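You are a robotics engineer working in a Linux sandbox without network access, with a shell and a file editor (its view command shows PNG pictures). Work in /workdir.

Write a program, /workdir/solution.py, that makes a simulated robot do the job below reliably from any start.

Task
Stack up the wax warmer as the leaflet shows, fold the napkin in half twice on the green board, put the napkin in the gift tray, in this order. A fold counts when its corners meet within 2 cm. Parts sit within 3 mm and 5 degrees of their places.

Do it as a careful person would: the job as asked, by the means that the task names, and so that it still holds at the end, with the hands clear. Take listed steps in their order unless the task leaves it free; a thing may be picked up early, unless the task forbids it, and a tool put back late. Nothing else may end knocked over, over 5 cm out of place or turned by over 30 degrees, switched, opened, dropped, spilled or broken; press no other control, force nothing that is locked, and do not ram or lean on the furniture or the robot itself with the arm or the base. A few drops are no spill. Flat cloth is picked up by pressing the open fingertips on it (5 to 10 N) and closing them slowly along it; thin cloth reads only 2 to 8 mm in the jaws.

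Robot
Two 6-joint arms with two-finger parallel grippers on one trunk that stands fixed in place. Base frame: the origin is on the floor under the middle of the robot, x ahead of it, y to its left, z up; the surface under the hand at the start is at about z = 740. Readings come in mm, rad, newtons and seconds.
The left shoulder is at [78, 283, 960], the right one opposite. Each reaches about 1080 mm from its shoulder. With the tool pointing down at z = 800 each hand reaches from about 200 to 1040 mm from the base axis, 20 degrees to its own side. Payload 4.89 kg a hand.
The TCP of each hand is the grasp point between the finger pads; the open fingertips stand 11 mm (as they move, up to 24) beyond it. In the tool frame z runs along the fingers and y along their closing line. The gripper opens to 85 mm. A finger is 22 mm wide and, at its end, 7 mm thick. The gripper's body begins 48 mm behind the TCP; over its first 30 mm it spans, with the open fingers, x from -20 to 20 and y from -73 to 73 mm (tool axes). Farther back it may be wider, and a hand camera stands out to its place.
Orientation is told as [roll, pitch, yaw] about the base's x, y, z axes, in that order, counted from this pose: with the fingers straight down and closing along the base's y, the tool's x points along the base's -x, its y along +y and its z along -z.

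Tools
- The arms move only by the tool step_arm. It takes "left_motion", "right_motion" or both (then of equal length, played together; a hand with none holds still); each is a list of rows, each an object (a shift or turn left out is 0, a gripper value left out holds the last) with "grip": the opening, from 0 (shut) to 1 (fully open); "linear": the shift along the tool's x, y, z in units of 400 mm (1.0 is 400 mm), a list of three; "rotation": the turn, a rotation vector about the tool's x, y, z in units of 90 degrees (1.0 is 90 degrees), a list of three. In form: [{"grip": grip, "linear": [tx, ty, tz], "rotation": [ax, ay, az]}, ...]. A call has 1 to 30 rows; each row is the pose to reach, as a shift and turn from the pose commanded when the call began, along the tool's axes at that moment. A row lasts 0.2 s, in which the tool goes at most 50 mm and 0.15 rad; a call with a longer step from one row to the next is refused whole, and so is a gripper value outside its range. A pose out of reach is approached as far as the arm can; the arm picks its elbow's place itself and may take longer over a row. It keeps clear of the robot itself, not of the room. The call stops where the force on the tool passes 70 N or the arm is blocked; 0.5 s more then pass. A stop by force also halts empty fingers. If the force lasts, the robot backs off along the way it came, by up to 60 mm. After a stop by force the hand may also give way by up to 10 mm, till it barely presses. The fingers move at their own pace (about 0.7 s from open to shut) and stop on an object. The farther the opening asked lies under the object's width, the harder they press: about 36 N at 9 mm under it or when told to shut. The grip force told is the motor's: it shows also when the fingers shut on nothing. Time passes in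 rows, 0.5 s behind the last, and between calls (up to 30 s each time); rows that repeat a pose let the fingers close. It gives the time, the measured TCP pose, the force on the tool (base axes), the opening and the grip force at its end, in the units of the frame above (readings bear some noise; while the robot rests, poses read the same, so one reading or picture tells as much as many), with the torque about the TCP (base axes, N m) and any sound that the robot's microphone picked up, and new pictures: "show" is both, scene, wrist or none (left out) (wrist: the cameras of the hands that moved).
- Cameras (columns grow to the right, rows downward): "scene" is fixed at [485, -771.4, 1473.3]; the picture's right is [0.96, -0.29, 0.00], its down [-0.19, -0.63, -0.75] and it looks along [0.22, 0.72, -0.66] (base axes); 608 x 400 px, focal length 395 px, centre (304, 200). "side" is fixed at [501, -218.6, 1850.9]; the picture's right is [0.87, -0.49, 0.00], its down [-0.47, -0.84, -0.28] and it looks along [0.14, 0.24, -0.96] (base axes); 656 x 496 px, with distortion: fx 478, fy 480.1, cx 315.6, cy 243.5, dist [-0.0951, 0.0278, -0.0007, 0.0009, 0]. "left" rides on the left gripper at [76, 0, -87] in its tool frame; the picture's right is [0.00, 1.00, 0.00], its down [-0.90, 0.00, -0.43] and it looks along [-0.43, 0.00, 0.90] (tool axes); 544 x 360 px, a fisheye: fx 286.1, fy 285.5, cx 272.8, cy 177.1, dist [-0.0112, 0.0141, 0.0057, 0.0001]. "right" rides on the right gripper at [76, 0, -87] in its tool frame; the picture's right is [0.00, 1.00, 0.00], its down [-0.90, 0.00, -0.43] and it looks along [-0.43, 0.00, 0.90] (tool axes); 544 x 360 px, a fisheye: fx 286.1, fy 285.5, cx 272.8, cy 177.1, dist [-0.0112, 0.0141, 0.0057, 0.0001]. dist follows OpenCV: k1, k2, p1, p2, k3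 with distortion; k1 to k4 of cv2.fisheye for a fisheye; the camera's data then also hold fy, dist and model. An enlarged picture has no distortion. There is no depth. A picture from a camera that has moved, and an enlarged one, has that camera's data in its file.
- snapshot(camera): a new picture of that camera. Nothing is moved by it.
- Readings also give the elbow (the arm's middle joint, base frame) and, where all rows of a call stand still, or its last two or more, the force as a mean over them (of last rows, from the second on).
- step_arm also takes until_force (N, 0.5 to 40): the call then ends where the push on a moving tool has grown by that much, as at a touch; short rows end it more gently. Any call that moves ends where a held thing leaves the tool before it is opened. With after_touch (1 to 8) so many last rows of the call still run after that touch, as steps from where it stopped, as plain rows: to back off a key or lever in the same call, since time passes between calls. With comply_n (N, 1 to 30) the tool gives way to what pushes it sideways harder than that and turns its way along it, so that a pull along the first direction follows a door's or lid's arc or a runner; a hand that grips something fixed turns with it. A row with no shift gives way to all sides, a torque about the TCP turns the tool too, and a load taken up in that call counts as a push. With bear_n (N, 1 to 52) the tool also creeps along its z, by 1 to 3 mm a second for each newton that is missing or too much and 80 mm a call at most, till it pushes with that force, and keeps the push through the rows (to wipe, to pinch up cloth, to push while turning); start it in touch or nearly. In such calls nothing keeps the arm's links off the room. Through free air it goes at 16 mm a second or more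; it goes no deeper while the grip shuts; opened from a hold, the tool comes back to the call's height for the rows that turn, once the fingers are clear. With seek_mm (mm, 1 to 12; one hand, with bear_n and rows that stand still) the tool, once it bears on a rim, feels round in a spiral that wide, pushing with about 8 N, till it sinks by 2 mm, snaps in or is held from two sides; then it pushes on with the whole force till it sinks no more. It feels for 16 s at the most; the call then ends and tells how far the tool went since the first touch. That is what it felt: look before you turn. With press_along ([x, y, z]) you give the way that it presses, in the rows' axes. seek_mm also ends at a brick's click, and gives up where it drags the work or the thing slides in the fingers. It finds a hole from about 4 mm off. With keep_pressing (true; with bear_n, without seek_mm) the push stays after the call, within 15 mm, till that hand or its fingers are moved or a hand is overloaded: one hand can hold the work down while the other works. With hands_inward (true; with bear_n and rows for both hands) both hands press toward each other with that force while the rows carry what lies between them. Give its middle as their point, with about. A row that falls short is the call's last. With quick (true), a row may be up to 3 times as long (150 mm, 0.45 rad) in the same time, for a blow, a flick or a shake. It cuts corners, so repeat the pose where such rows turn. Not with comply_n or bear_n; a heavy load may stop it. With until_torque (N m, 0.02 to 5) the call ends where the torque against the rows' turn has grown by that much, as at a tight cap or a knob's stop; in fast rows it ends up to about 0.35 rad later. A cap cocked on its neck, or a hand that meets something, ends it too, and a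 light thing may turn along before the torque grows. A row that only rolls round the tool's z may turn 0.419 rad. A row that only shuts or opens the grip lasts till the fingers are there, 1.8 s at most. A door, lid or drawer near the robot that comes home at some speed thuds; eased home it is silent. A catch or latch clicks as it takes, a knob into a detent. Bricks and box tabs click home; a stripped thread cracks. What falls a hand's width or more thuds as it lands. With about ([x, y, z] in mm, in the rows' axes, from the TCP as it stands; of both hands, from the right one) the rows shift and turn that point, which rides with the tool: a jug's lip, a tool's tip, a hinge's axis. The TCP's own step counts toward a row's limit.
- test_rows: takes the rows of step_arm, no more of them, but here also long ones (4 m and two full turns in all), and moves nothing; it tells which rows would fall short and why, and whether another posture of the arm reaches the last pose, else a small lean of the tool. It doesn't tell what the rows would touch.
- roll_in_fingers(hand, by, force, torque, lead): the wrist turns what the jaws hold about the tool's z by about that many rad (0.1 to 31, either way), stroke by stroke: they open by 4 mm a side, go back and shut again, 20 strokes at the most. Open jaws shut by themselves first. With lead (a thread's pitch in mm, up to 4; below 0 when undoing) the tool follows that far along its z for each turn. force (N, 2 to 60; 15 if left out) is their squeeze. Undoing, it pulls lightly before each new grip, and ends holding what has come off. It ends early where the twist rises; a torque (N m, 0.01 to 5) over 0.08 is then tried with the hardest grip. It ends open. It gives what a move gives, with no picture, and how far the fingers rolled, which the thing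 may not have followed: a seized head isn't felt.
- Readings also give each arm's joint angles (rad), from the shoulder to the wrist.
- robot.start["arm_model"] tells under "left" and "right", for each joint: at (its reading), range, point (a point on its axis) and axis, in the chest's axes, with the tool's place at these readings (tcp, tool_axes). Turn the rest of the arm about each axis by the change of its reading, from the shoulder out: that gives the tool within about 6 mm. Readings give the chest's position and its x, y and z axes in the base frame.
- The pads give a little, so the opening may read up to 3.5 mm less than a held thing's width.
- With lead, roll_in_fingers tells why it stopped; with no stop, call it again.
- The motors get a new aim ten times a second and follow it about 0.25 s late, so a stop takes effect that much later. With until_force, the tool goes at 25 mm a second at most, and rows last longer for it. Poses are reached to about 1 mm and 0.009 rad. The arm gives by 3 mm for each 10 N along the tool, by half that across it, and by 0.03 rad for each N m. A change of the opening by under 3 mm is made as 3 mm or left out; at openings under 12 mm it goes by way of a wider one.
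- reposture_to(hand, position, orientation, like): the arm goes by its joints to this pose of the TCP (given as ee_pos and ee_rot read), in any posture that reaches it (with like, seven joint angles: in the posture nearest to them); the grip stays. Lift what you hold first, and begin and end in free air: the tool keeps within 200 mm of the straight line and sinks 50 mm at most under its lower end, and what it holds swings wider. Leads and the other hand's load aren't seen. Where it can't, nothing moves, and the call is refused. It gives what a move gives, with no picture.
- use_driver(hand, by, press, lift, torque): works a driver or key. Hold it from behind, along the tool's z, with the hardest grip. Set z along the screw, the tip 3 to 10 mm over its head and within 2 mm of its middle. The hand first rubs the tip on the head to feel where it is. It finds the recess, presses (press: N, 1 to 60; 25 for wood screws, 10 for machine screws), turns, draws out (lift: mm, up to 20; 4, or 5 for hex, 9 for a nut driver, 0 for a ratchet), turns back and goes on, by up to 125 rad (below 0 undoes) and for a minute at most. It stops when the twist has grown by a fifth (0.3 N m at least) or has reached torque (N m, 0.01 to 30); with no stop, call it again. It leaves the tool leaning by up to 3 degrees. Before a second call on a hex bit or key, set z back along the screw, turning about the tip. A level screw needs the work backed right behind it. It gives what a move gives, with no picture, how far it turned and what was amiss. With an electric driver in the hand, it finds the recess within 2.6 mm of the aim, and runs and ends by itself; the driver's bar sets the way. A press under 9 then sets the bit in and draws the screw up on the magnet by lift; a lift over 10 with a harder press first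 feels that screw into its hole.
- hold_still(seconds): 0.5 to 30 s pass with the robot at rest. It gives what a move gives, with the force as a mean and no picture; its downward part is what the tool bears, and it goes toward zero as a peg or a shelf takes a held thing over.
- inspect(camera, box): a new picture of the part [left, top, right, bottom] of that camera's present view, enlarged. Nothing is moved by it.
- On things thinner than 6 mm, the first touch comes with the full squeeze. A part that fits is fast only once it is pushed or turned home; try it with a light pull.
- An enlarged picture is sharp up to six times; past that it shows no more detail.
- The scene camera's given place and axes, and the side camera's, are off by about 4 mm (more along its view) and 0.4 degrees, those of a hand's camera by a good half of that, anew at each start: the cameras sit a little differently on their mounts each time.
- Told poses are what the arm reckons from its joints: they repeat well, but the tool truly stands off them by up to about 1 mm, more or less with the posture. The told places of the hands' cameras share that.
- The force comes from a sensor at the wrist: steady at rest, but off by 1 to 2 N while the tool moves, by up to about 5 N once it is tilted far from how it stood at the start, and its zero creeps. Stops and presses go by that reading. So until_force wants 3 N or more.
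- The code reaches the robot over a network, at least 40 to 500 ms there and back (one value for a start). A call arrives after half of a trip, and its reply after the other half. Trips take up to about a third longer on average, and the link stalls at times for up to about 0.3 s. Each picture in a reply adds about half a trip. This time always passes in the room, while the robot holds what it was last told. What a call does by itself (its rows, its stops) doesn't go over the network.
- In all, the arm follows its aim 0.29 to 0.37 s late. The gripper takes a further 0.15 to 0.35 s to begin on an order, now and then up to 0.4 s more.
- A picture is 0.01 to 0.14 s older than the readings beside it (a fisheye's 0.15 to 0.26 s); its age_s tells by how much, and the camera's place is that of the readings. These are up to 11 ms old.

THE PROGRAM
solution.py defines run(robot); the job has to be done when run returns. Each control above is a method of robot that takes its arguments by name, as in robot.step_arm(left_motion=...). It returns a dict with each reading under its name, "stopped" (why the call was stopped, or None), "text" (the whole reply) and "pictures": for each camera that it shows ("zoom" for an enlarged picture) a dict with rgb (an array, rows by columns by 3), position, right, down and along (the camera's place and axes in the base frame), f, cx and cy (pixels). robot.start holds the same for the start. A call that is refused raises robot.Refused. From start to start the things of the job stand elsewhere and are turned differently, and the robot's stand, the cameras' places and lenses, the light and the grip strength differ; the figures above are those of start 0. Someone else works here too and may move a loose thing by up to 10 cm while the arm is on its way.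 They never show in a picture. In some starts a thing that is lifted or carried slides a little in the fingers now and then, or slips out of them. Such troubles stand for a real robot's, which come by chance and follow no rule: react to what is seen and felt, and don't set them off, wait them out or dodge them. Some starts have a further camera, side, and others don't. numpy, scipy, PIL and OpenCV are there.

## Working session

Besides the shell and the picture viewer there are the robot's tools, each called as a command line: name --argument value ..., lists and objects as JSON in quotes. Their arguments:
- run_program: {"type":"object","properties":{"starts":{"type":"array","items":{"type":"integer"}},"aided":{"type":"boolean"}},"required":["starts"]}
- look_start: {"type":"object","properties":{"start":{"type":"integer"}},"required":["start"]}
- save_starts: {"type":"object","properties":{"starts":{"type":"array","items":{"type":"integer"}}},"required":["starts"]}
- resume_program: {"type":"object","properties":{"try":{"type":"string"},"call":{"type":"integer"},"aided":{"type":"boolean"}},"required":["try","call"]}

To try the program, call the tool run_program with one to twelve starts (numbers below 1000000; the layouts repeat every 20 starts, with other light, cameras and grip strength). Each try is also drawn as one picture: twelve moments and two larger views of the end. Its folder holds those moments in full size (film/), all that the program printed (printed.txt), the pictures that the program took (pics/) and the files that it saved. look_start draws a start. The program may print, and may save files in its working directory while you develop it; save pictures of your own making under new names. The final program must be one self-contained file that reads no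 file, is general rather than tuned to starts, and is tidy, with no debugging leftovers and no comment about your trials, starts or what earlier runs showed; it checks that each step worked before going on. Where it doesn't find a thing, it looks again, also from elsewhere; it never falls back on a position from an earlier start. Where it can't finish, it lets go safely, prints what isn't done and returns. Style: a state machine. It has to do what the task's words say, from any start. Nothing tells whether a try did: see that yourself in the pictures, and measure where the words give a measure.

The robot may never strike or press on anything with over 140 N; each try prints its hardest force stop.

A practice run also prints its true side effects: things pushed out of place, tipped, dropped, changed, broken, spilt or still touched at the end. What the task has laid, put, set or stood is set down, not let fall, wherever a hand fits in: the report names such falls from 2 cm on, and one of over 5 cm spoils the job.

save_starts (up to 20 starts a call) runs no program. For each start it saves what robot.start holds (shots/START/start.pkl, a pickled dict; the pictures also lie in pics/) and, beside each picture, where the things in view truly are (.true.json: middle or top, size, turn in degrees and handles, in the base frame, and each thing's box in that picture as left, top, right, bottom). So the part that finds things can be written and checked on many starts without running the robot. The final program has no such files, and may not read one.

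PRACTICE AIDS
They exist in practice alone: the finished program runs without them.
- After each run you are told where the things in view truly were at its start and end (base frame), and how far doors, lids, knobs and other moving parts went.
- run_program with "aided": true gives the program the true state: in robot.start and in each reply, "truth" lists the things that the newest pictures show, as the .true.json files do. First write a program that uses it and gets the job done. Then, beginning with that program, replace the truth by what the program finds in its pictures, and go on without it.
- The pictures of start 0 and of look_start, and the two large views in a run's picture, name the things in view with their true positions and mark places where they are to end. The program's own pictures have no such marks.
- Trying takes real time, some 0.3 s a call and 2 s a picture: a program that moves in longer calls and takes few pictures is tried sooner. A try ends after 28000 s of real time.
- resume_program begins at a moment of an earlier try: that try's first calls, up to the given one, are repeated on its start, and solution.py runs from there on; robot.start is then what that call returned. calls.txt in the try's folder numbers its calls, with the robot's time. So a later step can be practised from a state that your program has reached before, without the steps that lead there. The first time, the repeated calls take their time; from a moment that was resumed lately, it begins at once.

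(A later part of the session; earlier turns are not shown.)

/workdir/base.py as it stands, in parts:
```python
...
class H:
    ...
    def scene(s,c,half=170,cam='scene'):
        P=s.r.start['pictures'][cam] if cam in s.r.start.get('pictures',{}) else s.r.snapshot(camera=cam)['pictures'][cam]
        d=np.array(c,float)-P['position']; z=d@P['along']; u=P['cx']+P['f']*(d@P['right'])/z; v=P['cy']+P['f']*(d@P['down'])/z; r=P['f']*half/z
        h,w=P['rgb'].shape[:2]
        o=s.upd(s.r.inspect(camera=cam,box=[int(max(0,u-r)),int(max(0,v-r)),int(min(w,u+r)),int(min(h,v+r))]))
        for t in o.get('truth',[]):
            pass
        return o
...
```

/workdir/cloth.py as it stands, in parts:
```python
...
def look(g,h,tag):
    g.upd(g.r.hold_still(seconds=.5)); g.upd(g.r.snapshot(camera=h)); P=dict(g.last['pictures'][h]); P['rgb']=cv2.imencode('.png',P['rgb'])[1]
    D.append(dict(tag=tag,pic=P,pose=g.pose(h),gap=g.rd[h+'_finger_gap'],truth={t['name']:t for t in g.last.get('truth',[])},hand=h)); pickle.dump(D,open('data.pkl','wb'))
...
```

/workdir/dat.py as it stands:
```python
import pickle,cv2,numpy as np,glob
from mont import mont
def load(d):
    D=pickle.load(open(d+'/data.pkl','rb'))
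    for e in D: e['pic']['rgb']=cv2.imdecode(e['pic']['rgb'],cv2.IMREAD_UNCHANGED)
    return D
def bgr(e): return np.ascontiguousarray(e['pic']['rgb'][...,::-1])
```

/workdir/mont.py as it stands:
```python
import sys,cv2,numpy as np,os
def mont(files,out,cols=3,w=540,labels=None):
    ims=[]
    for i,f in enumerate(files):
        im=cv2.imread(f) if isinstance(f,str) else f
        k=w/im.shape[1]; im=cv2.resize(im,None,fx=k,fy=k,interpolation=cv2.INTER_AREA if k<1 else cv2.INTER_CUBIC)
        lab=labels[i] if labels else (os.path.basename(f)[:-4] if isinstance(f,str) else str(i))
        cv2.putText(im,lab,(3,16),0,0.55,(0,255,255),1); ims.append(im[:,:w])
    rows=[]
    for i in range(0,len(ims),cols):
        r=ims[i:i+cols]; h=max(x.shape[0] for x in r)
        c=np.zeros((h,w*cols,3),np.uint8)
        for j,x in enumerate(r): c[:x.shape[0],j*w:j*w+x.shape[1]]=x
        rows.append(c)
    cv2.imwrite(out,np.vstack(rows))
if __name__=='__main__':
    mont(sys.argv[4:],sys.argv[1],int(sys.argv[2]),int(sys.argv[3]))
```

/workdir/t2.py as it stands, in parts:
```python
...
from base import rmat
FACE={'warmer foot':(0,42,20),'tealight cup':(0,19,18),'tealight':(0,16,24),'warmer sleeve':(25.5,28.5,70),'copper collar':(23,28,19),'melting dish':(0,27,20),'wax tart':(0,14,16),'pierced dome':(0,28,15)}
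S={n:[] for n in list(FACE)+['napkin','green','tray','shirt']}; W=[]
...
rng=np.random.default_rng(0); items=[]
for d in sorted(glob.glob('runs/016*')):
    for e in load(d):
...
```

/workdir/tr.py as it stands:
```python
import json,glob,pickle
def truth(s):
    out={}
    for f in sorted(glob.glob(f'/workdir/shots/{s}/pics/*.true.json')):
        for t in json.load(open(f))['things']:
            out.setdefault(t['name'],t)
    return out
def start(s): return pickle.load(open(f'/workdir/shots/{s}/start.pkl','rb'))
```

View /workdir/view/a.png

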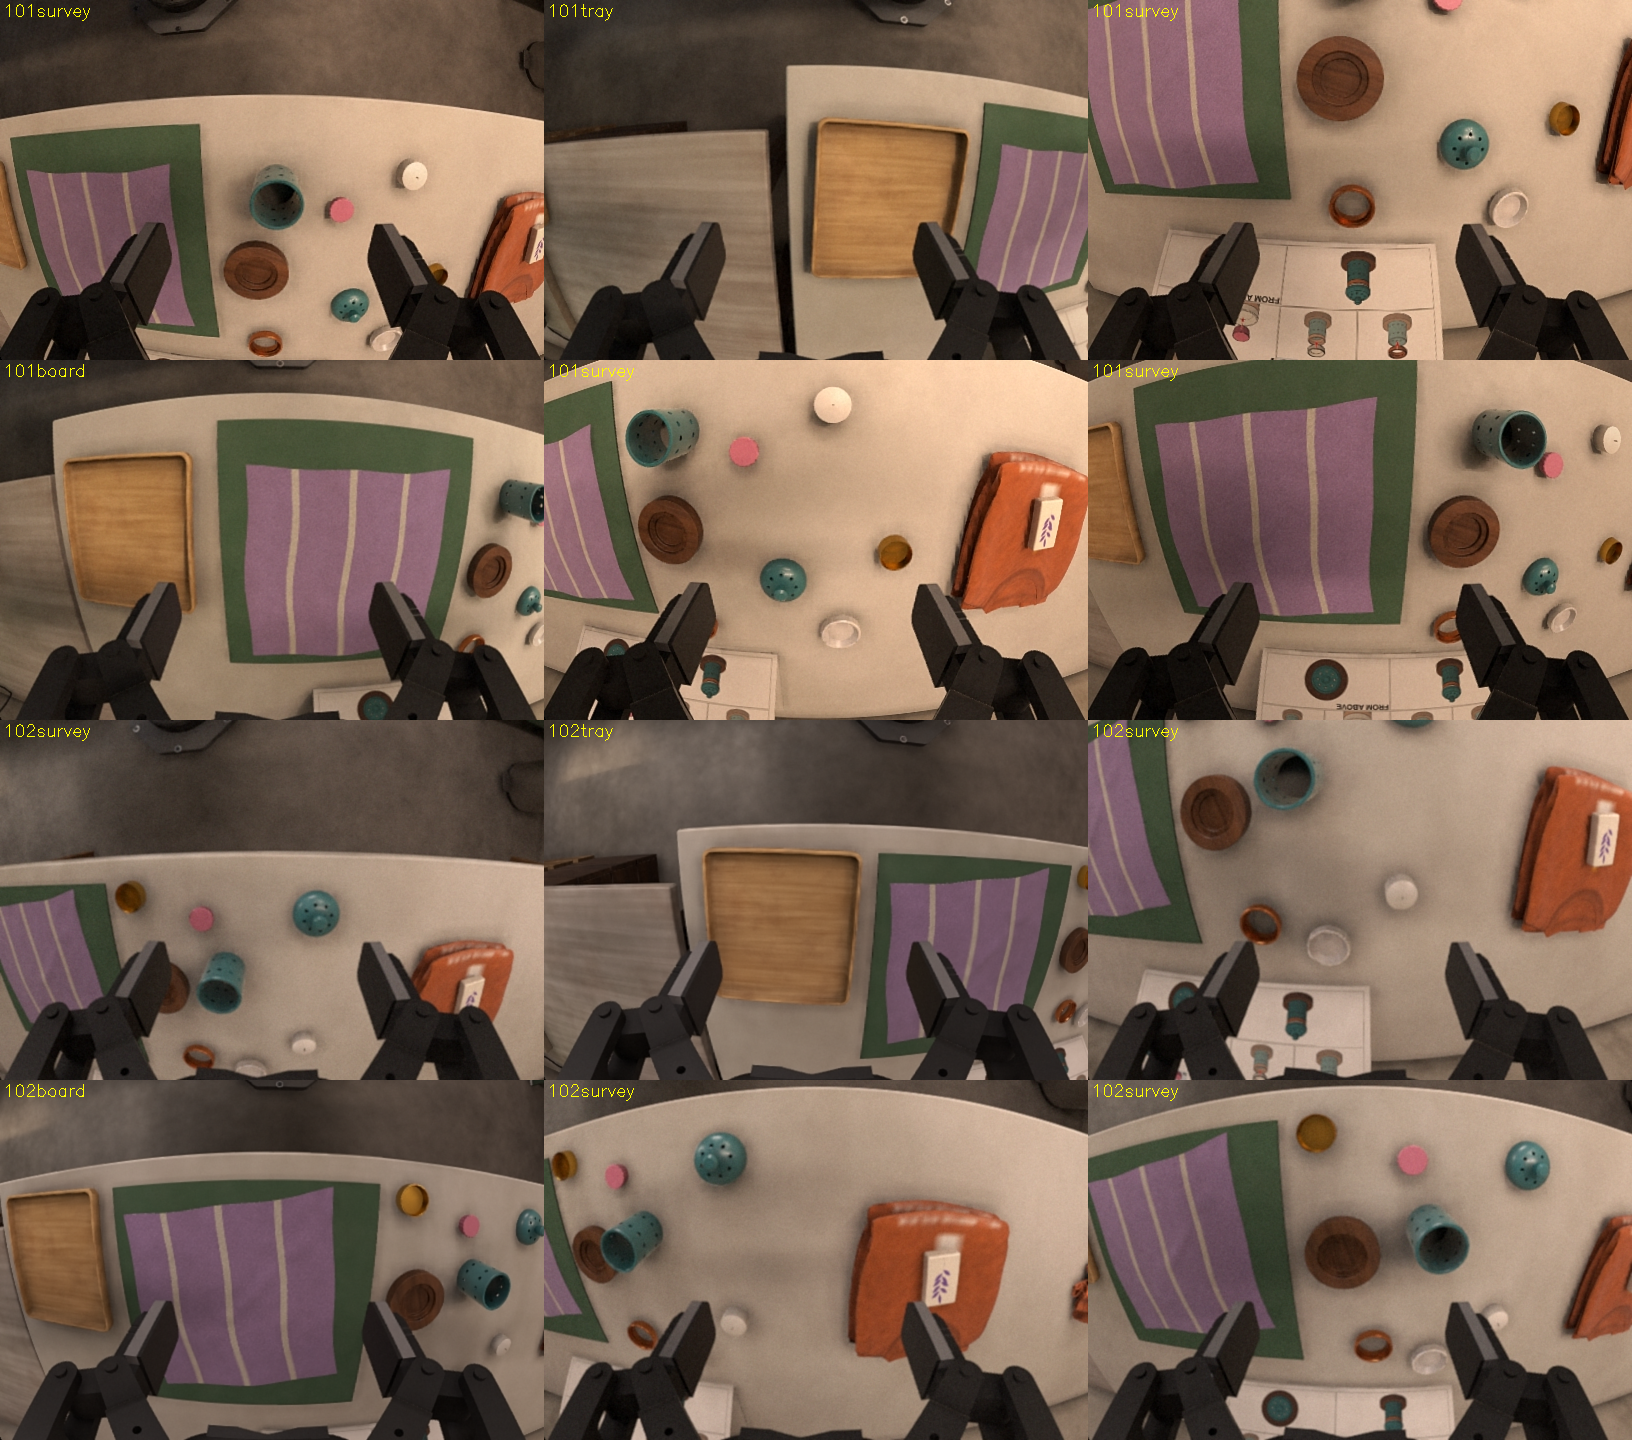

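```bash
cd /workdir && mkdir -p src && cat > src/a_base.py <<'EOF'
"""Stack the wax warmer, fold the napkin twice on the board and lay it in the gift tray.

Lengths are in mm, angles in degrees, and places in the robot's base frame.
"""
import itertools
import math
from dataclasses import dataclass

import cv2
import numpy as np
from scipy.optimize import least_squares
from scipy.spatial.transform import Rotation

AHEAD, LEFT, UP = np.eye(3)
HANDS = ('left', 'right')
SIDE = {'left': 1, 'right': -1}
TABLE = 740.0                     # nominal height; the true one is felt
WIDE = 85.0                       # full opening of a gripper


@dataclass(frozen=True)
class Part:
    """A round part of the warmer. Heights count from its underside."""
    name: str
    radius: float
    height: float
    seat: float                   # its underside over the table, once it is stacked
    width: float                  # where the jaws take it
    hold: float                   # height of the fingertips in that grasp
    rings: tuple                  # edges that show from above as (radius, height), plainest first
    face: tuple                   # band that shows its colour: inner radius, outer radius
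    colour: tuple                 # against the table, see View.colours


FOOT = Part('foot', 46, 20, 0, 92, 0, ((46, 19), (29.5, 19), (22, 13)), (0, 42), (.31, -.23, -.95))
CUP = Part('tealight cup', 21.5, 18, 9, 43, 11.5, ((21.5, 18), (19.5, 17)), (0, 19), (.32, -1.08, -1.0))
TEALIGHT = Part('tealight', 19, 24, 13, 38, 16, ((19, 24),), (4, 16), (-.02, .02, .27))
SLEEVE = Part('sleeve', 29, 70, 14, 58, 42, ((29, 69), (25, 69)), (24, 28), (-.31, .06, -.5))
COLLAR = Part('collar', 29, 19, 77, 58, 9, ((29, 18), (25, 18)), (22, 28), (.35, -.30, -.7))
DISH = Part('dish', 29, 20, 89, 58, 10, ((29, 19), (26, 20)), (0, 27), (0, .03, .14))
TART = Part('wax tart', 17, 16, 101, 34, 7.5, ((16.6, 15),), (0, 14), (.45, .21, -.05))
DOME = Part('dome', 32, 41, 102, 17.5, 26, ((31.75, 8.5), (9, 38)), (0, 27), (-.44, .08, -.47))
STACK = (FOOT, CUP, TEALIGHT, SLEEVE, COLLAR, DISH, TART, DOME)
PLAINEST_FIRST = (FOOT, SLEEVE, DOME, COLLAR, CUP, TART, DISH, TEALIGHT)

NAPKIN_COLOUR = (.13, .29, -.15)
BOARD_COLOUR = (-.27, -.15, -.58)
TRAY_COLOUR = (.17, -.29, -.07)


class GiveUp(Exception):
    """The job cannot be carried on."""


# ---------------------------------------------------------------- geometry

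def length(v):
    return float(np.linalg.norm(v))


def unit(v):
    return np.asarray(v, float) / length(v)


def at(xy, z):
    return np.array([xy[0], xy[1], z], float)


def apart(a, b):
    """Distance as seen from above."""
    return math.hypot(a[0] - b[0], a[1] - b[1])


def turn(axis, degrees):
    return Rotation.from_rotvec(unit(axis) * math.radians(degrees)).as_matrix()


def tool_axes(roll_pitch_yaw):
    return Rotation.from_euler('xyz', roll_pitch_yaw).as_matrix() @ np.diag([-1., 1., -1.])


def down(yaw=0., lean=0.):
    """Tool axes with the fingers down; with lean they point that much forward."""
    return tool_axes(np.radians([0, -lean, yaw]))


def heading(direction):
    return math.degrees(math.atan2(direction[1], direction[0]))


def tip_length(gap):
    """How far the fingertips stand beyond the TCP."""
    return float(np.interp(gap, [0, 17, 33, 42, 58, 70, 85], [24, 24, 23, 22, 19.5, 16.5, 11]))


def tips_at(point, axes, gap=0.):
    """The TCP that has the fingertips over a point, their lowest edge at its height."""
    edge = 11 * abs(axes[2, 0]) + (7 + gap / 2) * abs(axes[2, 1])
    return point - axes[:, 2] * tip_length(gap) + UP * edge


def in_reach(hand, point, axes):
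    """Whether upper arm and forearm span the way to the wrist, with some to spare."""
    wrist = point - axes[:, 2] * 242 - np.array([60., 420. * SIDE[hand], 960.])
    bearing = math.atan2(wrist[1], wrist[0]) + math.asin(SIDE[hand] * 134 / max(134, length(wrist[:2])))
    across = np.array([-math.sin(bearing), math.cos(bearing), 0])
    return length(wrist - across * (wrist @ across) - 100 * unit(np.cross(axes[:, 2], across))) < 803


EOF
cat > src/b_view.py <<'EOF'
# ---------------------------------------------------------------- pictures

class View:
    """A picture from a hand's camera, with the pose of that hand."""

    def __init__(self, picture, tcp, tool, gap, mount):
        self.picture, self.tcp, self.tool, self.gap = picture, tcp, tool, gap
        self.focal = np.array([picture['f'], picture.get('fy', picture['f'])])
        self.middle = np.array([picture['cx'], picture['cy']])
        self.fisheye = picture['dist'] if picture.get('model') == 'fisheye' else None
        self.remount(mount)
        self.free = self._beside_fingers()
        self._slopes = {}

    def remount(self, mount):
        """Correct the camera's told place by a shift and a turn in the tool's axes."""
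        told = np.array([self.picture[key] for key in ('right', 'down', 'along')]).T
        self.eye = np.array(self.picture['position']) + self.tool @ mount[:3]
        self.axes = Rotation.from_rotvec(self.tool @ mount[3:]).as_matrix() @ told

    def project(self, points):
        d = (np.asarray(points) - self.eye) @ self.axes
        if self.fisheye is None:
            return self.middle + self.focal * d[..., :2] / np.maximum(d[..., 2:], 1e-3)
        r = np.hypot(d[..., 0], d[..., 1]) + 1e-9
        angle = np.arctan2(r, d[..., 2])
        bend = np.polyval([*self.fisheye[3::-1], 1], np.minimum(angle, 1.4) ** 2)
        return self.middle + self.focal * d[..., :2] * (angle * bend / r)[..., None]

    def _beside_fingers(self):
        free = np.ones(self.picture['rgb'].shape[:2], np.uint8)
        tip, half = tip_length(self.gap), self.gap / 2
        pad = [(13, half - 2, tip + 2), (13, half + 9, tip + 2), (13, half - 2, tip - 38), (14, half + 18, tip - 36)]
        links = [(16, half, tip - 36), (17, half + 24, tip - 36), (21, 8, -48), (21, 75, -48)]
        for side, piece in itertools.product((-1, 1), (pad, links)):
            corners = np.array([(s * x, side * y, z) for x, y, z in piece for s in (-1, 1)])
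            pixels = np.clip(self.project(self.tcp + corners @ self.tool.T), -9999, 9999)
            cv2.fillConvexPoly(free, cv2.convexHull(pixels.astype(np.int32)), 0)
        free[:2] = free[-2:] = free[:, :2] = free[:, -2:] = 0
        return free

    @staticmethod
    def sample(image, pixels):
        grid = pixels.reshape(-1, pixels.shape[-2], 2).astype(np.float32)
        values = cv2.remap(image, grid, None, cv2.INTER_LINEAR)
        return values.reshape(pixels.shape[:-1] + image.shape[2:])

    def colours(self, points):
        """Colours at points as log ratios (red/green, blue/green, brightness), and which ones show."""
        pixels = self.project(points)
        red, green, blue = np.moveaxis(np.log(self.sample(self.picture['rgb'], pixels) + np.float32(8)), -1, 0)
        return (np.stack([red - green, blue - green, (red + green + blue) / 3], -1),
                self.sample(self.free, pixels) > 0)

    def edges(self, points, tangents, blur):
        """How plainly (0 to 1) an edge runs along each tangent, and which points show."""
        if blur not in self._slopes:
            smooth = cv2.GaussianBlur(np.log(self.picture['rgb'].astype(np.float32) + 20), (0, 0), blur)
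            self._slopes[blur] = [cv2.Sobel(smooth, -1, i, 1 - i, scale=blur / 8) for i in (1, 0)]
        pixels = self.project(points)
        t = self.project(points + tangents * .5) - pixels
        t /= np.linalg.norm(t, axis=-1, keepdims=True) + 1e-9
        du, dv = (self.sample(slope, pixels) for slope in self._slopes[blur])
        across = np.linalg.norm(du * t[..., 1:] - dv * t[..., :1], axis=-1)
        along = np.linalg.norm(du * t[..., :1] + dv * t[..., 1:], axis=-1)
        strength = np.maximum(across - along, 0)
        shows = self.sample(self.free, pixels) > 0
        return shows * strength / (strength + .03), shows


def plane(centre, half_x, half_y, step):
    """A level grid of points round a centre."""
    x, y = (np.arange(-half, half + 1e-6, step) for half in (half_x, half_y))
    return centre + x[:, None, None] * AHEAD + y[:, None] * LEFT


def likeness(colours, wanted, spread=(.15, .2, .45)):
    return np.exp(-.5 * (((colours - wanted) / spread) ** 2).sum(-1)).astype(np.float32)


def table_colour(view):
    """The colour of the bare table: the commonest pale one at its height."""
    colours, shows = view.colours(plane(at((740, 150), TABLE), 240, 600, 8))
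    colours = colours[shows]
    pale = colours[(colours[:, 2] > np.percentile(colours[:, 2], 45)) & (colours[:, 1] < .05)]
    guess = np.median(pale if len(pale) else colours, axis=0)
    for _ in range(4):
        guess = np.average(colours, axis=0, weights=likeness(colours, guess, (.05, .05, .3)) + 1e-9)
    return guess


EOF
cat > src/c_parts.py <<'EOF'
# ---------------------------------------------------------------- finding the warmer's parts

ROUND = np.linspace(0, 2 * np.pi, 120, endpoint=False)
SPOKES = np.c_[np.cos(ROUND), np.sin(ROUND), 0 * ROUND]
TANGENTS = np.cross(UP, SPOKES)


def part_scores(views, part, grid, step):
    """For each place of a grid, how well the views show the part's rim and colour standing there."""
    radius, height = part.rings[0]
    reach = int(radius / step) + 4
    x, y = np.mgrid[-reach:reach + 1, -reach:reach + 1] * step
    r, angle = np.hypot(x, y), 2 * np.arctan2(y, x)
    rim = np.exp(-.5 * ((r - radius) / 1.6) ** 2)
    face = (r >= part.face[0]) & (r <= part.face[1])
    rim, face = rim / rim.sum(), face / face.sum()

    def mean(image, weights):
        return cv2.filter2D(image.astype(np.float32), -1, weights.astype(np.float32))

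    total, count = 0., .4
    for view in views:
        colours, shows = view.colours(grid + UP * height)
        smooth = cv2.GaussianBlur(colours, (0, 0), .8)
        dy, dx = (cv2.Sobel(smooth, -1, i, 1 - i, scale=1 / (8 * step)) for i in (1, 0))
        power = (dx * dx + dy * dy).sum(-1) + .012 ** 2
        outline = (mean((dx * dx - dy * dy).sum(-1) / power, rim * np.cos(angle))
                   + mean((2 * dx * dy).sum(-1) / power, rim * np.sin(angle)))
        colour = mean(likeness(colours - table_colour(view), part.colour), face)
        slant = np.linalg.norm((grid - view.eye)[..., :2], axis=-1) / (view.eye[2] - TABLE)
        weight = (mean(shows, rim) > .9) / (1 + slant ** 4)
        total = total + weight * np.maximum(outline, 0) * colour
        count = count + weight
    return total / count


def find_parts(views, wanted, known, centre, half):
    """Places of the wanted parts within a square, none overlapping a known one."""
    step = 2.
    grid = plane(centre, half, half, step)
    found = {}
    for part in (p for p in PLAINEST_FIRST if p in wanted):
        scores = part_scores(views, part, grid, step)
        for other, place in {**known, **found}.items():
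            scores[np.linalg.norm((grid - place)[..., :2], axis=-1) < other.radius + part.radius - 8] = 0
        best = np.unravel_index(scores.argmax(), scores.shape)
        if scores[best] > .08:
            found[part] = grid[best]
    return found


def ring_search(view, rings, centre, axes, span, step, lifts, blur):
    points = np.vstack([SPOKES * radius + UP * height for radius, height in rings]) @ axes.T
    tangents = np.vstack([TANGENTS] * len(rings)) @ axes.T
    offsets = np.arange(-span, span + 1e-6, step)
    places = centre + np.array(list(itertools.product(offsets, offsets, lifts)))
    strength, shows = view.edges(places[:, None] + points, tangents, blur)
    best = strength.sum(1).argmax()
    return places[best], strength[best].sum() / max(shows[best].sum(), len(points) / 3)


def fit_rings(view, rings, guess, span=6., rise=0., axes=np.eye(3)):
    """The place near a guess where a part's edges lie best on the picture's, and how well (0 to 1).

    With rise, the height is free by that much, too.
    """
    scale = view.focal[0] / length(guess + UP * rings[0][1] - view.eye)
    lifts = np.linspace(-1, 1, 5) if rise else np.zeros(1)
    coarse = np.arange(-rise, rise + 1e-6, 1.5) if rise else lifts
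    place, _ = ring_search(view, rings, guess, axes, span, .75, coarse, round(max(1.2, scale * .6), 1))
    place, _ = ring_search(view, rings, place, axes, 1., .25, lifts * 1.2, 1.2)
    return ring_search(view, rings, place, axes, .21, .07, lifts * .3, 1.2)


def solve_mount(views, foot):
    """The camera's true seat on the hand and the foot's place, from views of the foot from all round."""
    seen = [(fit_rings(v, FOOT.rings, foot, 9, 9)[0] - v.eye) @ v.axes for v in views]

    def misses(x):
        for view in views:
            view.remount(x[:6])
        off = [(v.eye + v.axes @ d - at(x[6:], foot[2])) / (.1, .1, .4) for v, d in zip(views, seen)]
        return np.r_[np.ravel(off), x[:3] / 2, x[3:6] / .004]

    result = least_squares(misses, np.r_[np.zeros(6), foot[:2]])
    return result.x[:6], at(result.x[6:], foot[2]), float(np.abs(result.fun[:-6]).max())


EOF
cat > lib.py <<'EOF'
import glob as _g
exec(''.join(open(f).read() for f in sorted(_g.glob('/workdir/src/*.py'))))
from dat import *
import tr
TN={FOOT:'warmer foot',CUP:'tealight cup',TEALIGHT:'tealight',SLEEVE:'warmer sleeve',COLLAR:'copper collar',DISH:'melting dish',TART:'wax tart',DOME:'pierced dome'}
def V(e,m=np.zeros(6)): return View(e['pic'],*e['pose'],e['gap'],m)
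def startview(s,h='left'):
    S=tr.start(s); return View(S['pictures'][h],np.array(S[h+'_ee_pos']),tool_axes(S[h+'_ee_rot']),85,np.zeros(6))
def report(views,T):
    grid=plane(at((730,370),740),320,320,2.); out=[]; done={}
    for p in PLAINEST_FIRST:
        sc=part_scores(views,p,grid,2.); c=np.array(T[TN[p]]['centre'])
        for o,pl in done.items(): sc[np.linalg.norm((grid-pl)[...,:2],axis=-1)<o.radius+p.radius-8]=0
        d=np.linalg.norm((grid-c)[...,:2],axis=-1); done[p]=c
        i=np.unravel_index((sc*(d<14)).argmax(),sc.shape); j=np.unravel_index((sc*(d>=14)).argmax(),sc.shape)
        out.append('%s %.2f/%.2f(%d)%s'%(p.name[-4:],sc[i],sc[j],d[i],'!' if sc[j]>sc[i]*.7 else ''))
    return ' '.join(out)
EOF
cat > t7.py <<'EOF'
from lib import *
import time
ims=[]
for d in sorted(glob.glob('runs/016*')):
    D=load(d); vs=[V(e) for e in D if e['tag']=='survey']; t=time.time()
    print(d[-3:],report(vs,tr.truth(int(d[-3:])%20)),round(time.time()-t,1))
    print(np.round([table_colour(v) for v in vs],2).tolist())
    for e in [e for e in D if e['tag'] in('at tealight','hover pierced dome')][:2]:
        im=bgr(e); f=V(e).free; im[f==0,2]=160; ims.append(im)
mont(ims[:8],'view/a.png',4,400)
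EOF
python3 t7.py
```

```text
101 foot 0.62/0.37(3) eeve 0.38/0.17(1) dome 0.50/0.17(2) llar 0.22/0.16(6)!  cup 0.36/0.23(1) tart 0.68/0.10(1) dish 0.35/0.33(3)! ight 0.59/0.18(1) 2.5
[[0.18000000715255737, -0.20000000298023224, 5.119999885559082], [0.1899999976158142, -0.20000000298023224, 5.090000152587891], [0.18000000715255737, -0.20000000298023224, 5.130000114440918], [0.1899999976158142, -0.20000000298023224, 5.0]]
102 foot 0.58/0.27(4) eeve 0.53/0.15(5) dome 0.60/0.31(6) llar 0.25/0.20(5)!  cup 0.34/0.09(4) tart 0.73/0.17(4) dish 0.46/0.29(5) ight 0.57/0.30(5) 2.3
[[0.14000000059604645, -0.12999999523162842, 4.960000038146973], [0.14000000059604645, -0.14000000059604645, 4.980000019073486], [0.14000000059604645, -0.14000000059604645, 4.949999809265137], [0.14000000059604645, -0.12999999523162842, 5.0]]
104 foot 0.65/0.32(6) eeve 0.38/0.18(7) dome 0.56/0.32(7) llar 0.27/0.15(5)  cup 0.26/0.12(7) tart 0.70/0.23(6) dish 0.45/0.26(5) ight 0.58/0.20(7) 2.2
[[0.10999999940395355, -0.17000000178813934, 4.940000057220459], [0.10999999940395355, -0.18000000715255737, 4.929999828338623], [0.10999999940395355, -0.18000000715255737, 4.980000019073486], [0.10999999940395355, -0.17000000178813934, 4.889999866485596]]
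107 foot 0.56/0.34(2) eeve 0.37/0.25(2) dome 0.42/0.23(3) llar 0.27/0.13(5)  cup 0.32/0.15(3) tart 0.63/0.18(3) dish 0.39/0.21(2) ight 0.53/0.17(2) 2.2
[[0.12999999523162842, -0.20000000298023224, 5.010000228881836], [0.14000000059604645, -0.20000000298023224, 4.869999885559082], [0.14000000059604645, -0.20000000298023224, 5.039999961853027], [0.12999999523162842, -0.20000000298023224, 5.019999980926514]]
113 foot 0.68/0.35(1) eeve 0.42/0.31(1)! dome 0.44/0.17(1) llar 0.21/0.12(4)  cup 0.27/0.08(1) tart 0.65/0.12(1) dish 0.36/0.30(2)! ight 0.54/0.14(1) 2.2
[[0.14000000059604645, -0.15000000596046448, 5.079999923706055], [0.14000000059604645, -0.15000000596046448, 5.070000171661377], [0.14000000059604645, -0.15000000596046448, 5.019999980926514], [0.14000000059604645, -0.15000000596046448, 5.070000171661377]]
116 foot 0.66/0.33(2) eeve 0.50/0.18(0) dome 0.54/0.25(0) llar 0.32/0.14(2)  cup 0.36/0.07(1) tart 0.70/0.13(0) dish 0.51/0.25(1) ight 0.54/0.18(2) 1.9
[[0.25, -0.25, 5.079999923706055], [0.25999999046325684, -0.25999999046325684, 5.039999961853027], [0.25999999046325684, -0.25999999046325684, 4.980000019073486], [0.25, -0.25, 5.050000190734863]]
```

View /workdir/view/a.png

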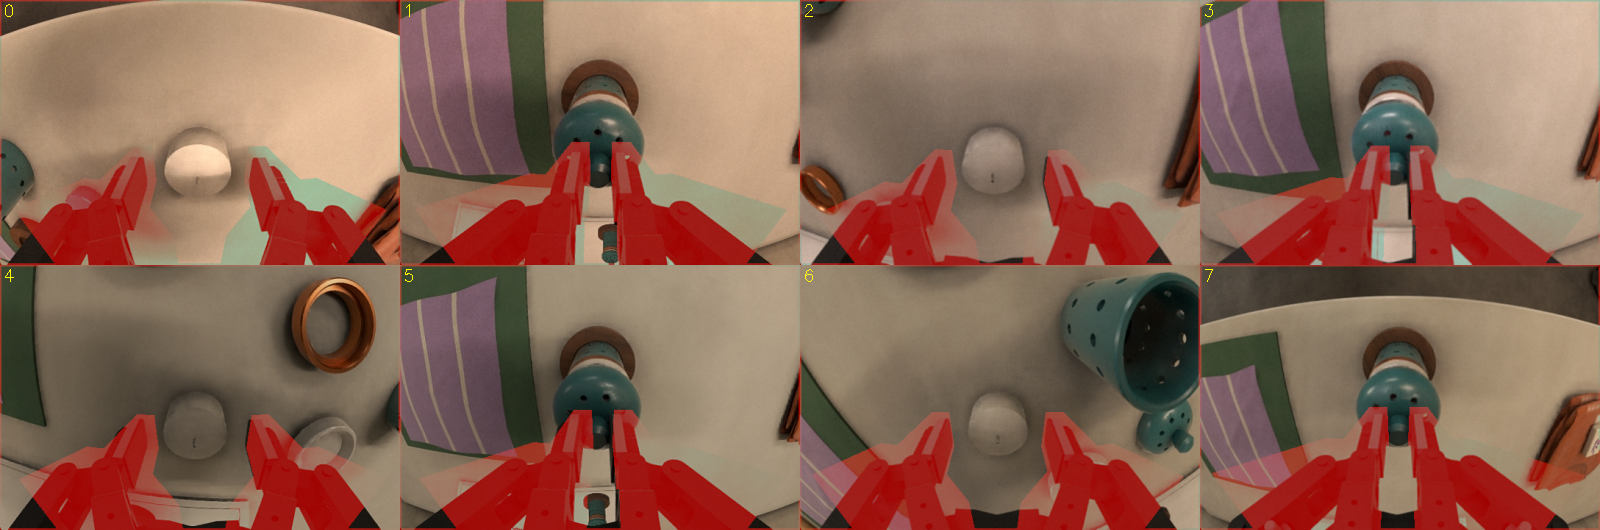

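```bash
cd /workdir && python3 - <<'EOF'
s=open('src/c_parts.py').read()
old=s[s.index("    r, angle = np.hypot(x, y), 2"):s.index("        colour = mean(likeness")]
new='''    r, angle = np.hypot(x, y), np.arctan2(y, x)
    rim = np.exp(-.5 * ((r - radius) / 1.6) ** 2)
    arcs = [rim * np.maximum(np.cos(angle - middle) - .8, 0) for middle in ROUND[::15]]
    face = (r >= part.face[0]) & (r <= part.face[1])

    def mean(image, weights, factor=1.):
        return cv2.filter2D(image.astype(np.float32), -1, (weights * factor / weights.sum()).astype(np.float32))

    total, count = 0., .4
    for view in views:
        colours, shows = view.colours(grid + UP * height)
        smooth = cv2.GaussianBlur(colours, (0, 0), .8)
        dy, dx = (cv2.Sobel(smooth, -1, i, 1 - i, scale=1 / (8 * step)) for i in (1, 0))
        power = (dx * dx + dy * dy).sum(-1) + .01 ** 2
        straight, oblique = (dx * dx - dy * dy).sum(-1) / power, (2 * dx * dy).sum(-1) / power
        pieces = [mean(straight, arc, np.cos(2 * angle)) + mean(oblique, arc, np.sin(2 * angle)) for arc in arcs]
        outline = np.sort(pieces, axis=0)[:4].mean(0)
'''
s=s.replace(old,new).replace("part.colour), face)","part.colour), face) ** .7")
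open('src/c_parts.py','w').write(s)
EOF
cat >> lib.py <<'EOF'
def mount(D):
    E=[e for e in D if e['tag']=='calib']; F=at(E[0]['truth']['warmer foot']['centre'],740)
    m,f,w=solve_mount([V(e) for e in E],F+[3,-3,0]); return m,f-F,w
EOF
cat > t7.py <<'EOF'
from lib import *
import time
M={}
for d in sorted(glob.glob('runs/016*')):
    D=load(d); t=time.time(); m,df,w=mount(D); M[d]=m; print(np.round(m[:3],1),np.round(np.degrees(m[3:]),2),np.round(df,2),round(w,1),round(time.time()-t,1))
    for mm in (0*m,m):
        vs=[V(e,mm) for e in D if e['tag']=='survey']
        print(d[-3:],report(vs,tr.truth(int(d[-3:])%20)))
pickle.dump(M,open('mounts.pkl','wb'))
for s in range(20): print(s,report([startview(s)],tr.truth(s)))
EOF
python3 t7.py
```

```text
[-2.3  1.   5.7] [-0.11 -0.07 -0.01] [ 1.32 -0.03  0.  ] 0.9 4.9
101 foot 0.61/0.29(3) eeve 0.38/0.19(2) dome 0.53/0.11(1) llar 0.27/0.21(5)!  cup 0.37/0.20(1) tart 0.65/0.03(1) dish 0.30/0.26(5)! ight 0.53/0.06(1)
101 foot 0.69/0.30(2) eeve 0.48/0.18(1) dome 0.55/0.12(1) llar 0.29/0.21(4)!  cup 0.41/0.19(1) tart 0.71/0.02(1) dish 0.31/0.23(1)! ight 0.64/0.05(1)
[ 0.7  4.2 -1.3] [ 0.01 -0.04 -0.09] [-1.95  0.56  0.  ] 3.7 4.8
102 foot 0.56/0.19(5) eeve 0.54/0.18(5) dome 0.66/0.25(6) llar 0.27/0.23(10)!  cup 0.42/0.09(4) tart 0.73/0.14(4) dish 0.45/0.29(5) ight 0.59/0.21(5)
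102 foot 0.56/0.20(5) eeve 0.52/0.20(2) dome 0.66/0.20(4) llar 0.26/0.20(8)!  cup 0.43/0.12(2) tart 0.73/0.04(2) dish 0.40/0.29(4)! ight 0.60/0.17(4)
[-1.1  1.7  1. ] [-0.3  -0.06 -0.03] [-0.78 -1.36  0.  ] 2.6 4.8
104 foot 0.66/0.30(6) eeve 0.43/0.16(4) dome 0.63/0.29(7) llar 0.36/0.20(7)  cup 0.34/0.14(7) tart 0.69/0.20(6) dish 0.44/0.23(5) ight 0.59/0.13(7)
104 foot 0.66/0.30(2) eeve 0.44/0.16(2) dome 0.63/0.18(2) llar 0.36/0.15(3)  cup 0.35/0.07(2) tart 0.70/0.02(2) dish 0.45/0.20(3) ight 0.58/0.08(4)
[ 3.9  1.4 -6.6] [ 0.01 -0.28 -0.03] [1.09 1.11 0.  ] 2.6 4.5
107 foot 0.55/0.30(0) eeve 0.37/0.31(2)! dome 0.42/0.16(3) llar 0.34/0.19(5)  cup 0.38/0.14(3) tart 0.63/0.10(3) dish 0.36/0.17(4) ight 0.46/0.05(2)
107 foot 0.68/0.35(0) eeve 0.44/0.38(2)! dome 0.52/0.14(2) llar 0.38/0.14(1)  cup 0.44/0.15(2) tart 0.77/0.02(1) dish 0.37/0.19(3) ight 0.66/0.08(1)
[ 1.4 -2.2  2.5] [-0.53 -0.4   0.03] [-1.63  0.32  0.  ] 2.5 4.8
113 foot 0.68/0.30(1) eeve 0.47/0.36(1)! dome 0.44/0.08(1) llar 0.27/0.15(4)  cup 0.37/0.09(1) tart 0.62/0.04(1) dish 0.38/0.27(2)! ight 0.55/0.06(1)
113 foot 0.67/0.28(1) eeve 0.46/0.35(2)! dome 0.42/0.08(1) llar 0.29/0.14(4)  cup 0.36/0.10(1) tart 0.62/0.04(1) dish 0.39/0.26(2) ight 0.58/0.06(2)
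[ 0.4 -0.2  1.5] [ 0.06 -0.44  0.03] [ 1.55 -0.83  0.  ] 1.8 4.7
116 foot 0.67/0.30(2) eeve 0.51/0.23(0) dome 0.58/0.20(0) llar 0.39/0.16(2)  cup nan/nan(141) tart 0.68/0.03(0) dish 0.45/0.24(1) ight 0.54/0.07(2)
116 foot 0.66/0.29(1) eeve 0.51/0.23(2) dome 0.59/0.21(2) llar 0.39/0.16(2)  cup nan/nan(139) tart 0.68/0.05(2) dish 0.46/0.25(2) ight 0.62/0.07(2)
0 foot 0.63/0.35(2) eeve 0.51/0.16(2) dome 0.00/0.04(516)! llar 0.29/0.15(7)  cup 0.48/0.25(5) tart 0.00/0.13(339)! dish 0.48/0.26(2) ight 0.55/0.08(1)
1 foot 0.00/0.16(429)! eeve 0.42/0.36(1)! dome 0.34/0.18(2) llar 0.16/0.16(10)!  cup 0.00/0.00(672)! tart 0.58/0.05(4) dish 0.00/0.23(704)! ight 0.59/0.07(1)
2 foot 0.10/0.25(13)! eeve 0.41/0.45(1)! dome 0.57/0.11(2) llar 0.25/0.22(10)!  cup 0.33/0.14(4) tart 0.59/0.01(2) dish 0.26/0.14(4) ight 0.42/0.13(6)
3 foot 0.56/0.24(5) eeve 0.23/0.36(4)! dome 0.34/0.21(1) llar 0.29/0.18(6)  cup 0.32/0.23(10)! tart 0.56/0.05(5) dish 0.32/0.25(3)! ight 0.55/0.06(1)
4 foot 0.47/0.28(8) eeve 0.00/0.41(553)! dome 0.54/0.21(6) llar 0.32/0.24(9)!  cup 0.49/0.26(4) tart 0.62/0.14(6) dish 0.33/0.14(3) ight 0.37/0.12(7)
5 foot 0.63/0.26(5) eeve 0.51/0.48(4)! dome 0.51/0.21(4) llar 0.33/0.17(7)  cup 0.41/0.19(4) tart 0.44/0.09(4) dish 0.00/0.30(414)! ight 0.60/0.15(5)
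6 foot 0.42/0.33(3)! eeve 0.00/0.05(583)! dome 0.00/0.03(642)! llar 0.17/0.16(6)!  cup 0.30/0.20(11) tart 0.40/0.07(6) dish 0.45/0.22(3) ight 0.56/0.04(2)
7 foot 0.62/0.29(2) eeve 0.48/0.50(0)! dome 0.51/0.14(3) llar 0.40/0.15(4)  cup 0.32/0.12(5) tart 0.62/0.01(3) dish 0.31/0.12(1) ight 0.48/0.11(3)
8 foot 0.00/0.21(406)! eeve 0.41/0.36(1)! dome 0.36/0.13(5) llar 0.24/0.16(3)  cup 0.43/0.13(1) tart 0.64/0.01(1) dish 0.00/0.11(569)! ight 0.27/0.09(4)
9 foot 0.48/0.32(4) eeve 0.06/0.32(12)! dome 0.30/0.18(1) llar 0.22/0.17(5)!  cup 0.35/0.19(7) tart 0.61/0.16(6) dish 0.13/0.21(4)! ight 0.49/0.07(4)
10 foot 0.48/0.29(2) eeve 0.00/0.42(437)! dome 0.46/0.13(3) llar 0.34/0.11(1)  cup 0.28/0.08(3) tart 0.64/0.10(4) dish 0.02/0.28(12)! ight 0.41/0.06(3)
11 foot 0.00/0.08(390)! eeve 0.00/0.29(530)! dome 0.27/0.12(2) llar 0.18/0.15(8)!  cup 0.45/0.23(5) tart 0.67/0.02(2) dish 0.38/0.14(1) ight 0.00/0.05(700)!
12 foot 0.46/0.35(2)! eeve 0.40/0.31(0)! dome 0.28/0.21(2)! llar 0.22/0.18(3)!  cup 0.37/0.17(2) tart 0.40/0.07(2) dish 0.09/0.24(13)! ight 0.55/0.08(2)
13 foot 0.36/0.29(11)! eeve 0.47/0.32(5) dome 0.32/0.24(5)! llar 0.00/0.09(483)!  cup 0.37/0.22(5) tart 0.51/0.25(5) dish 0.21/0.15(8) ight 0.43/0.22(8)
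14 foot 0.40/0.28(1)! eeve 0.00/0.32(471)! dome 0.30/0.16(7) llar 0.28/0.10(2)  cup 0.38/0.28(8)! tart 0.57/0.09(3) dish 0.00/0.22(568)! ight 0.51/0.07(3)
15 foot 0.54/0.32(5) eeve 0.51/0.48(1)! dome 0.51/0.08(3) llar 0.00/0.09(525)!  cup 0.47/0.15(3) tart 0.64/0.01(1) dish 0.33/0.22(2) ight 0.59/0.06(1)
16 foot 0.60/0.28(6) eeve 0.45/0.51(0)! dome 0.54/0.17(4) llar 0.35/0.22(8)  cup 0.51/0.18(3) tart 0.65/0.08(4) dish 0.38/0.22(2) ight 0.46/0.08(5)
17 foot 0.46/0.34(5)! eeve 0.41/0.45(5)! dome 0.54/0.15(0) llar 0.25/0.15(2)  cup 0.57/0.14(5) tart 0.54/0.01(3) dish 0.37/0.24(4) ight 0.49/0.13(3)
18 foot 0.51/0.31(5) eeve 0.48/0.51(1)! dome 0.56/0.15(2) llar 0.00/0.08(503)!  cup 0.50/0.10(1) tart 0.65/0.02(2) dish 0.35/0.21(2) ight 0.55/0.13(3)
19 foot 0.48/0.26(2) eeve 0.42/0.09(3) dome 0.00/0.02(573)! llar 0.37/0.13(2)  cup 0.24/0.15(7) tart 0.61/0.09(4) dish 0.38/0.21(4) ight 0.54/0.04(2)<string>:230: RuntimeWarning: invalid value encountered in power
```

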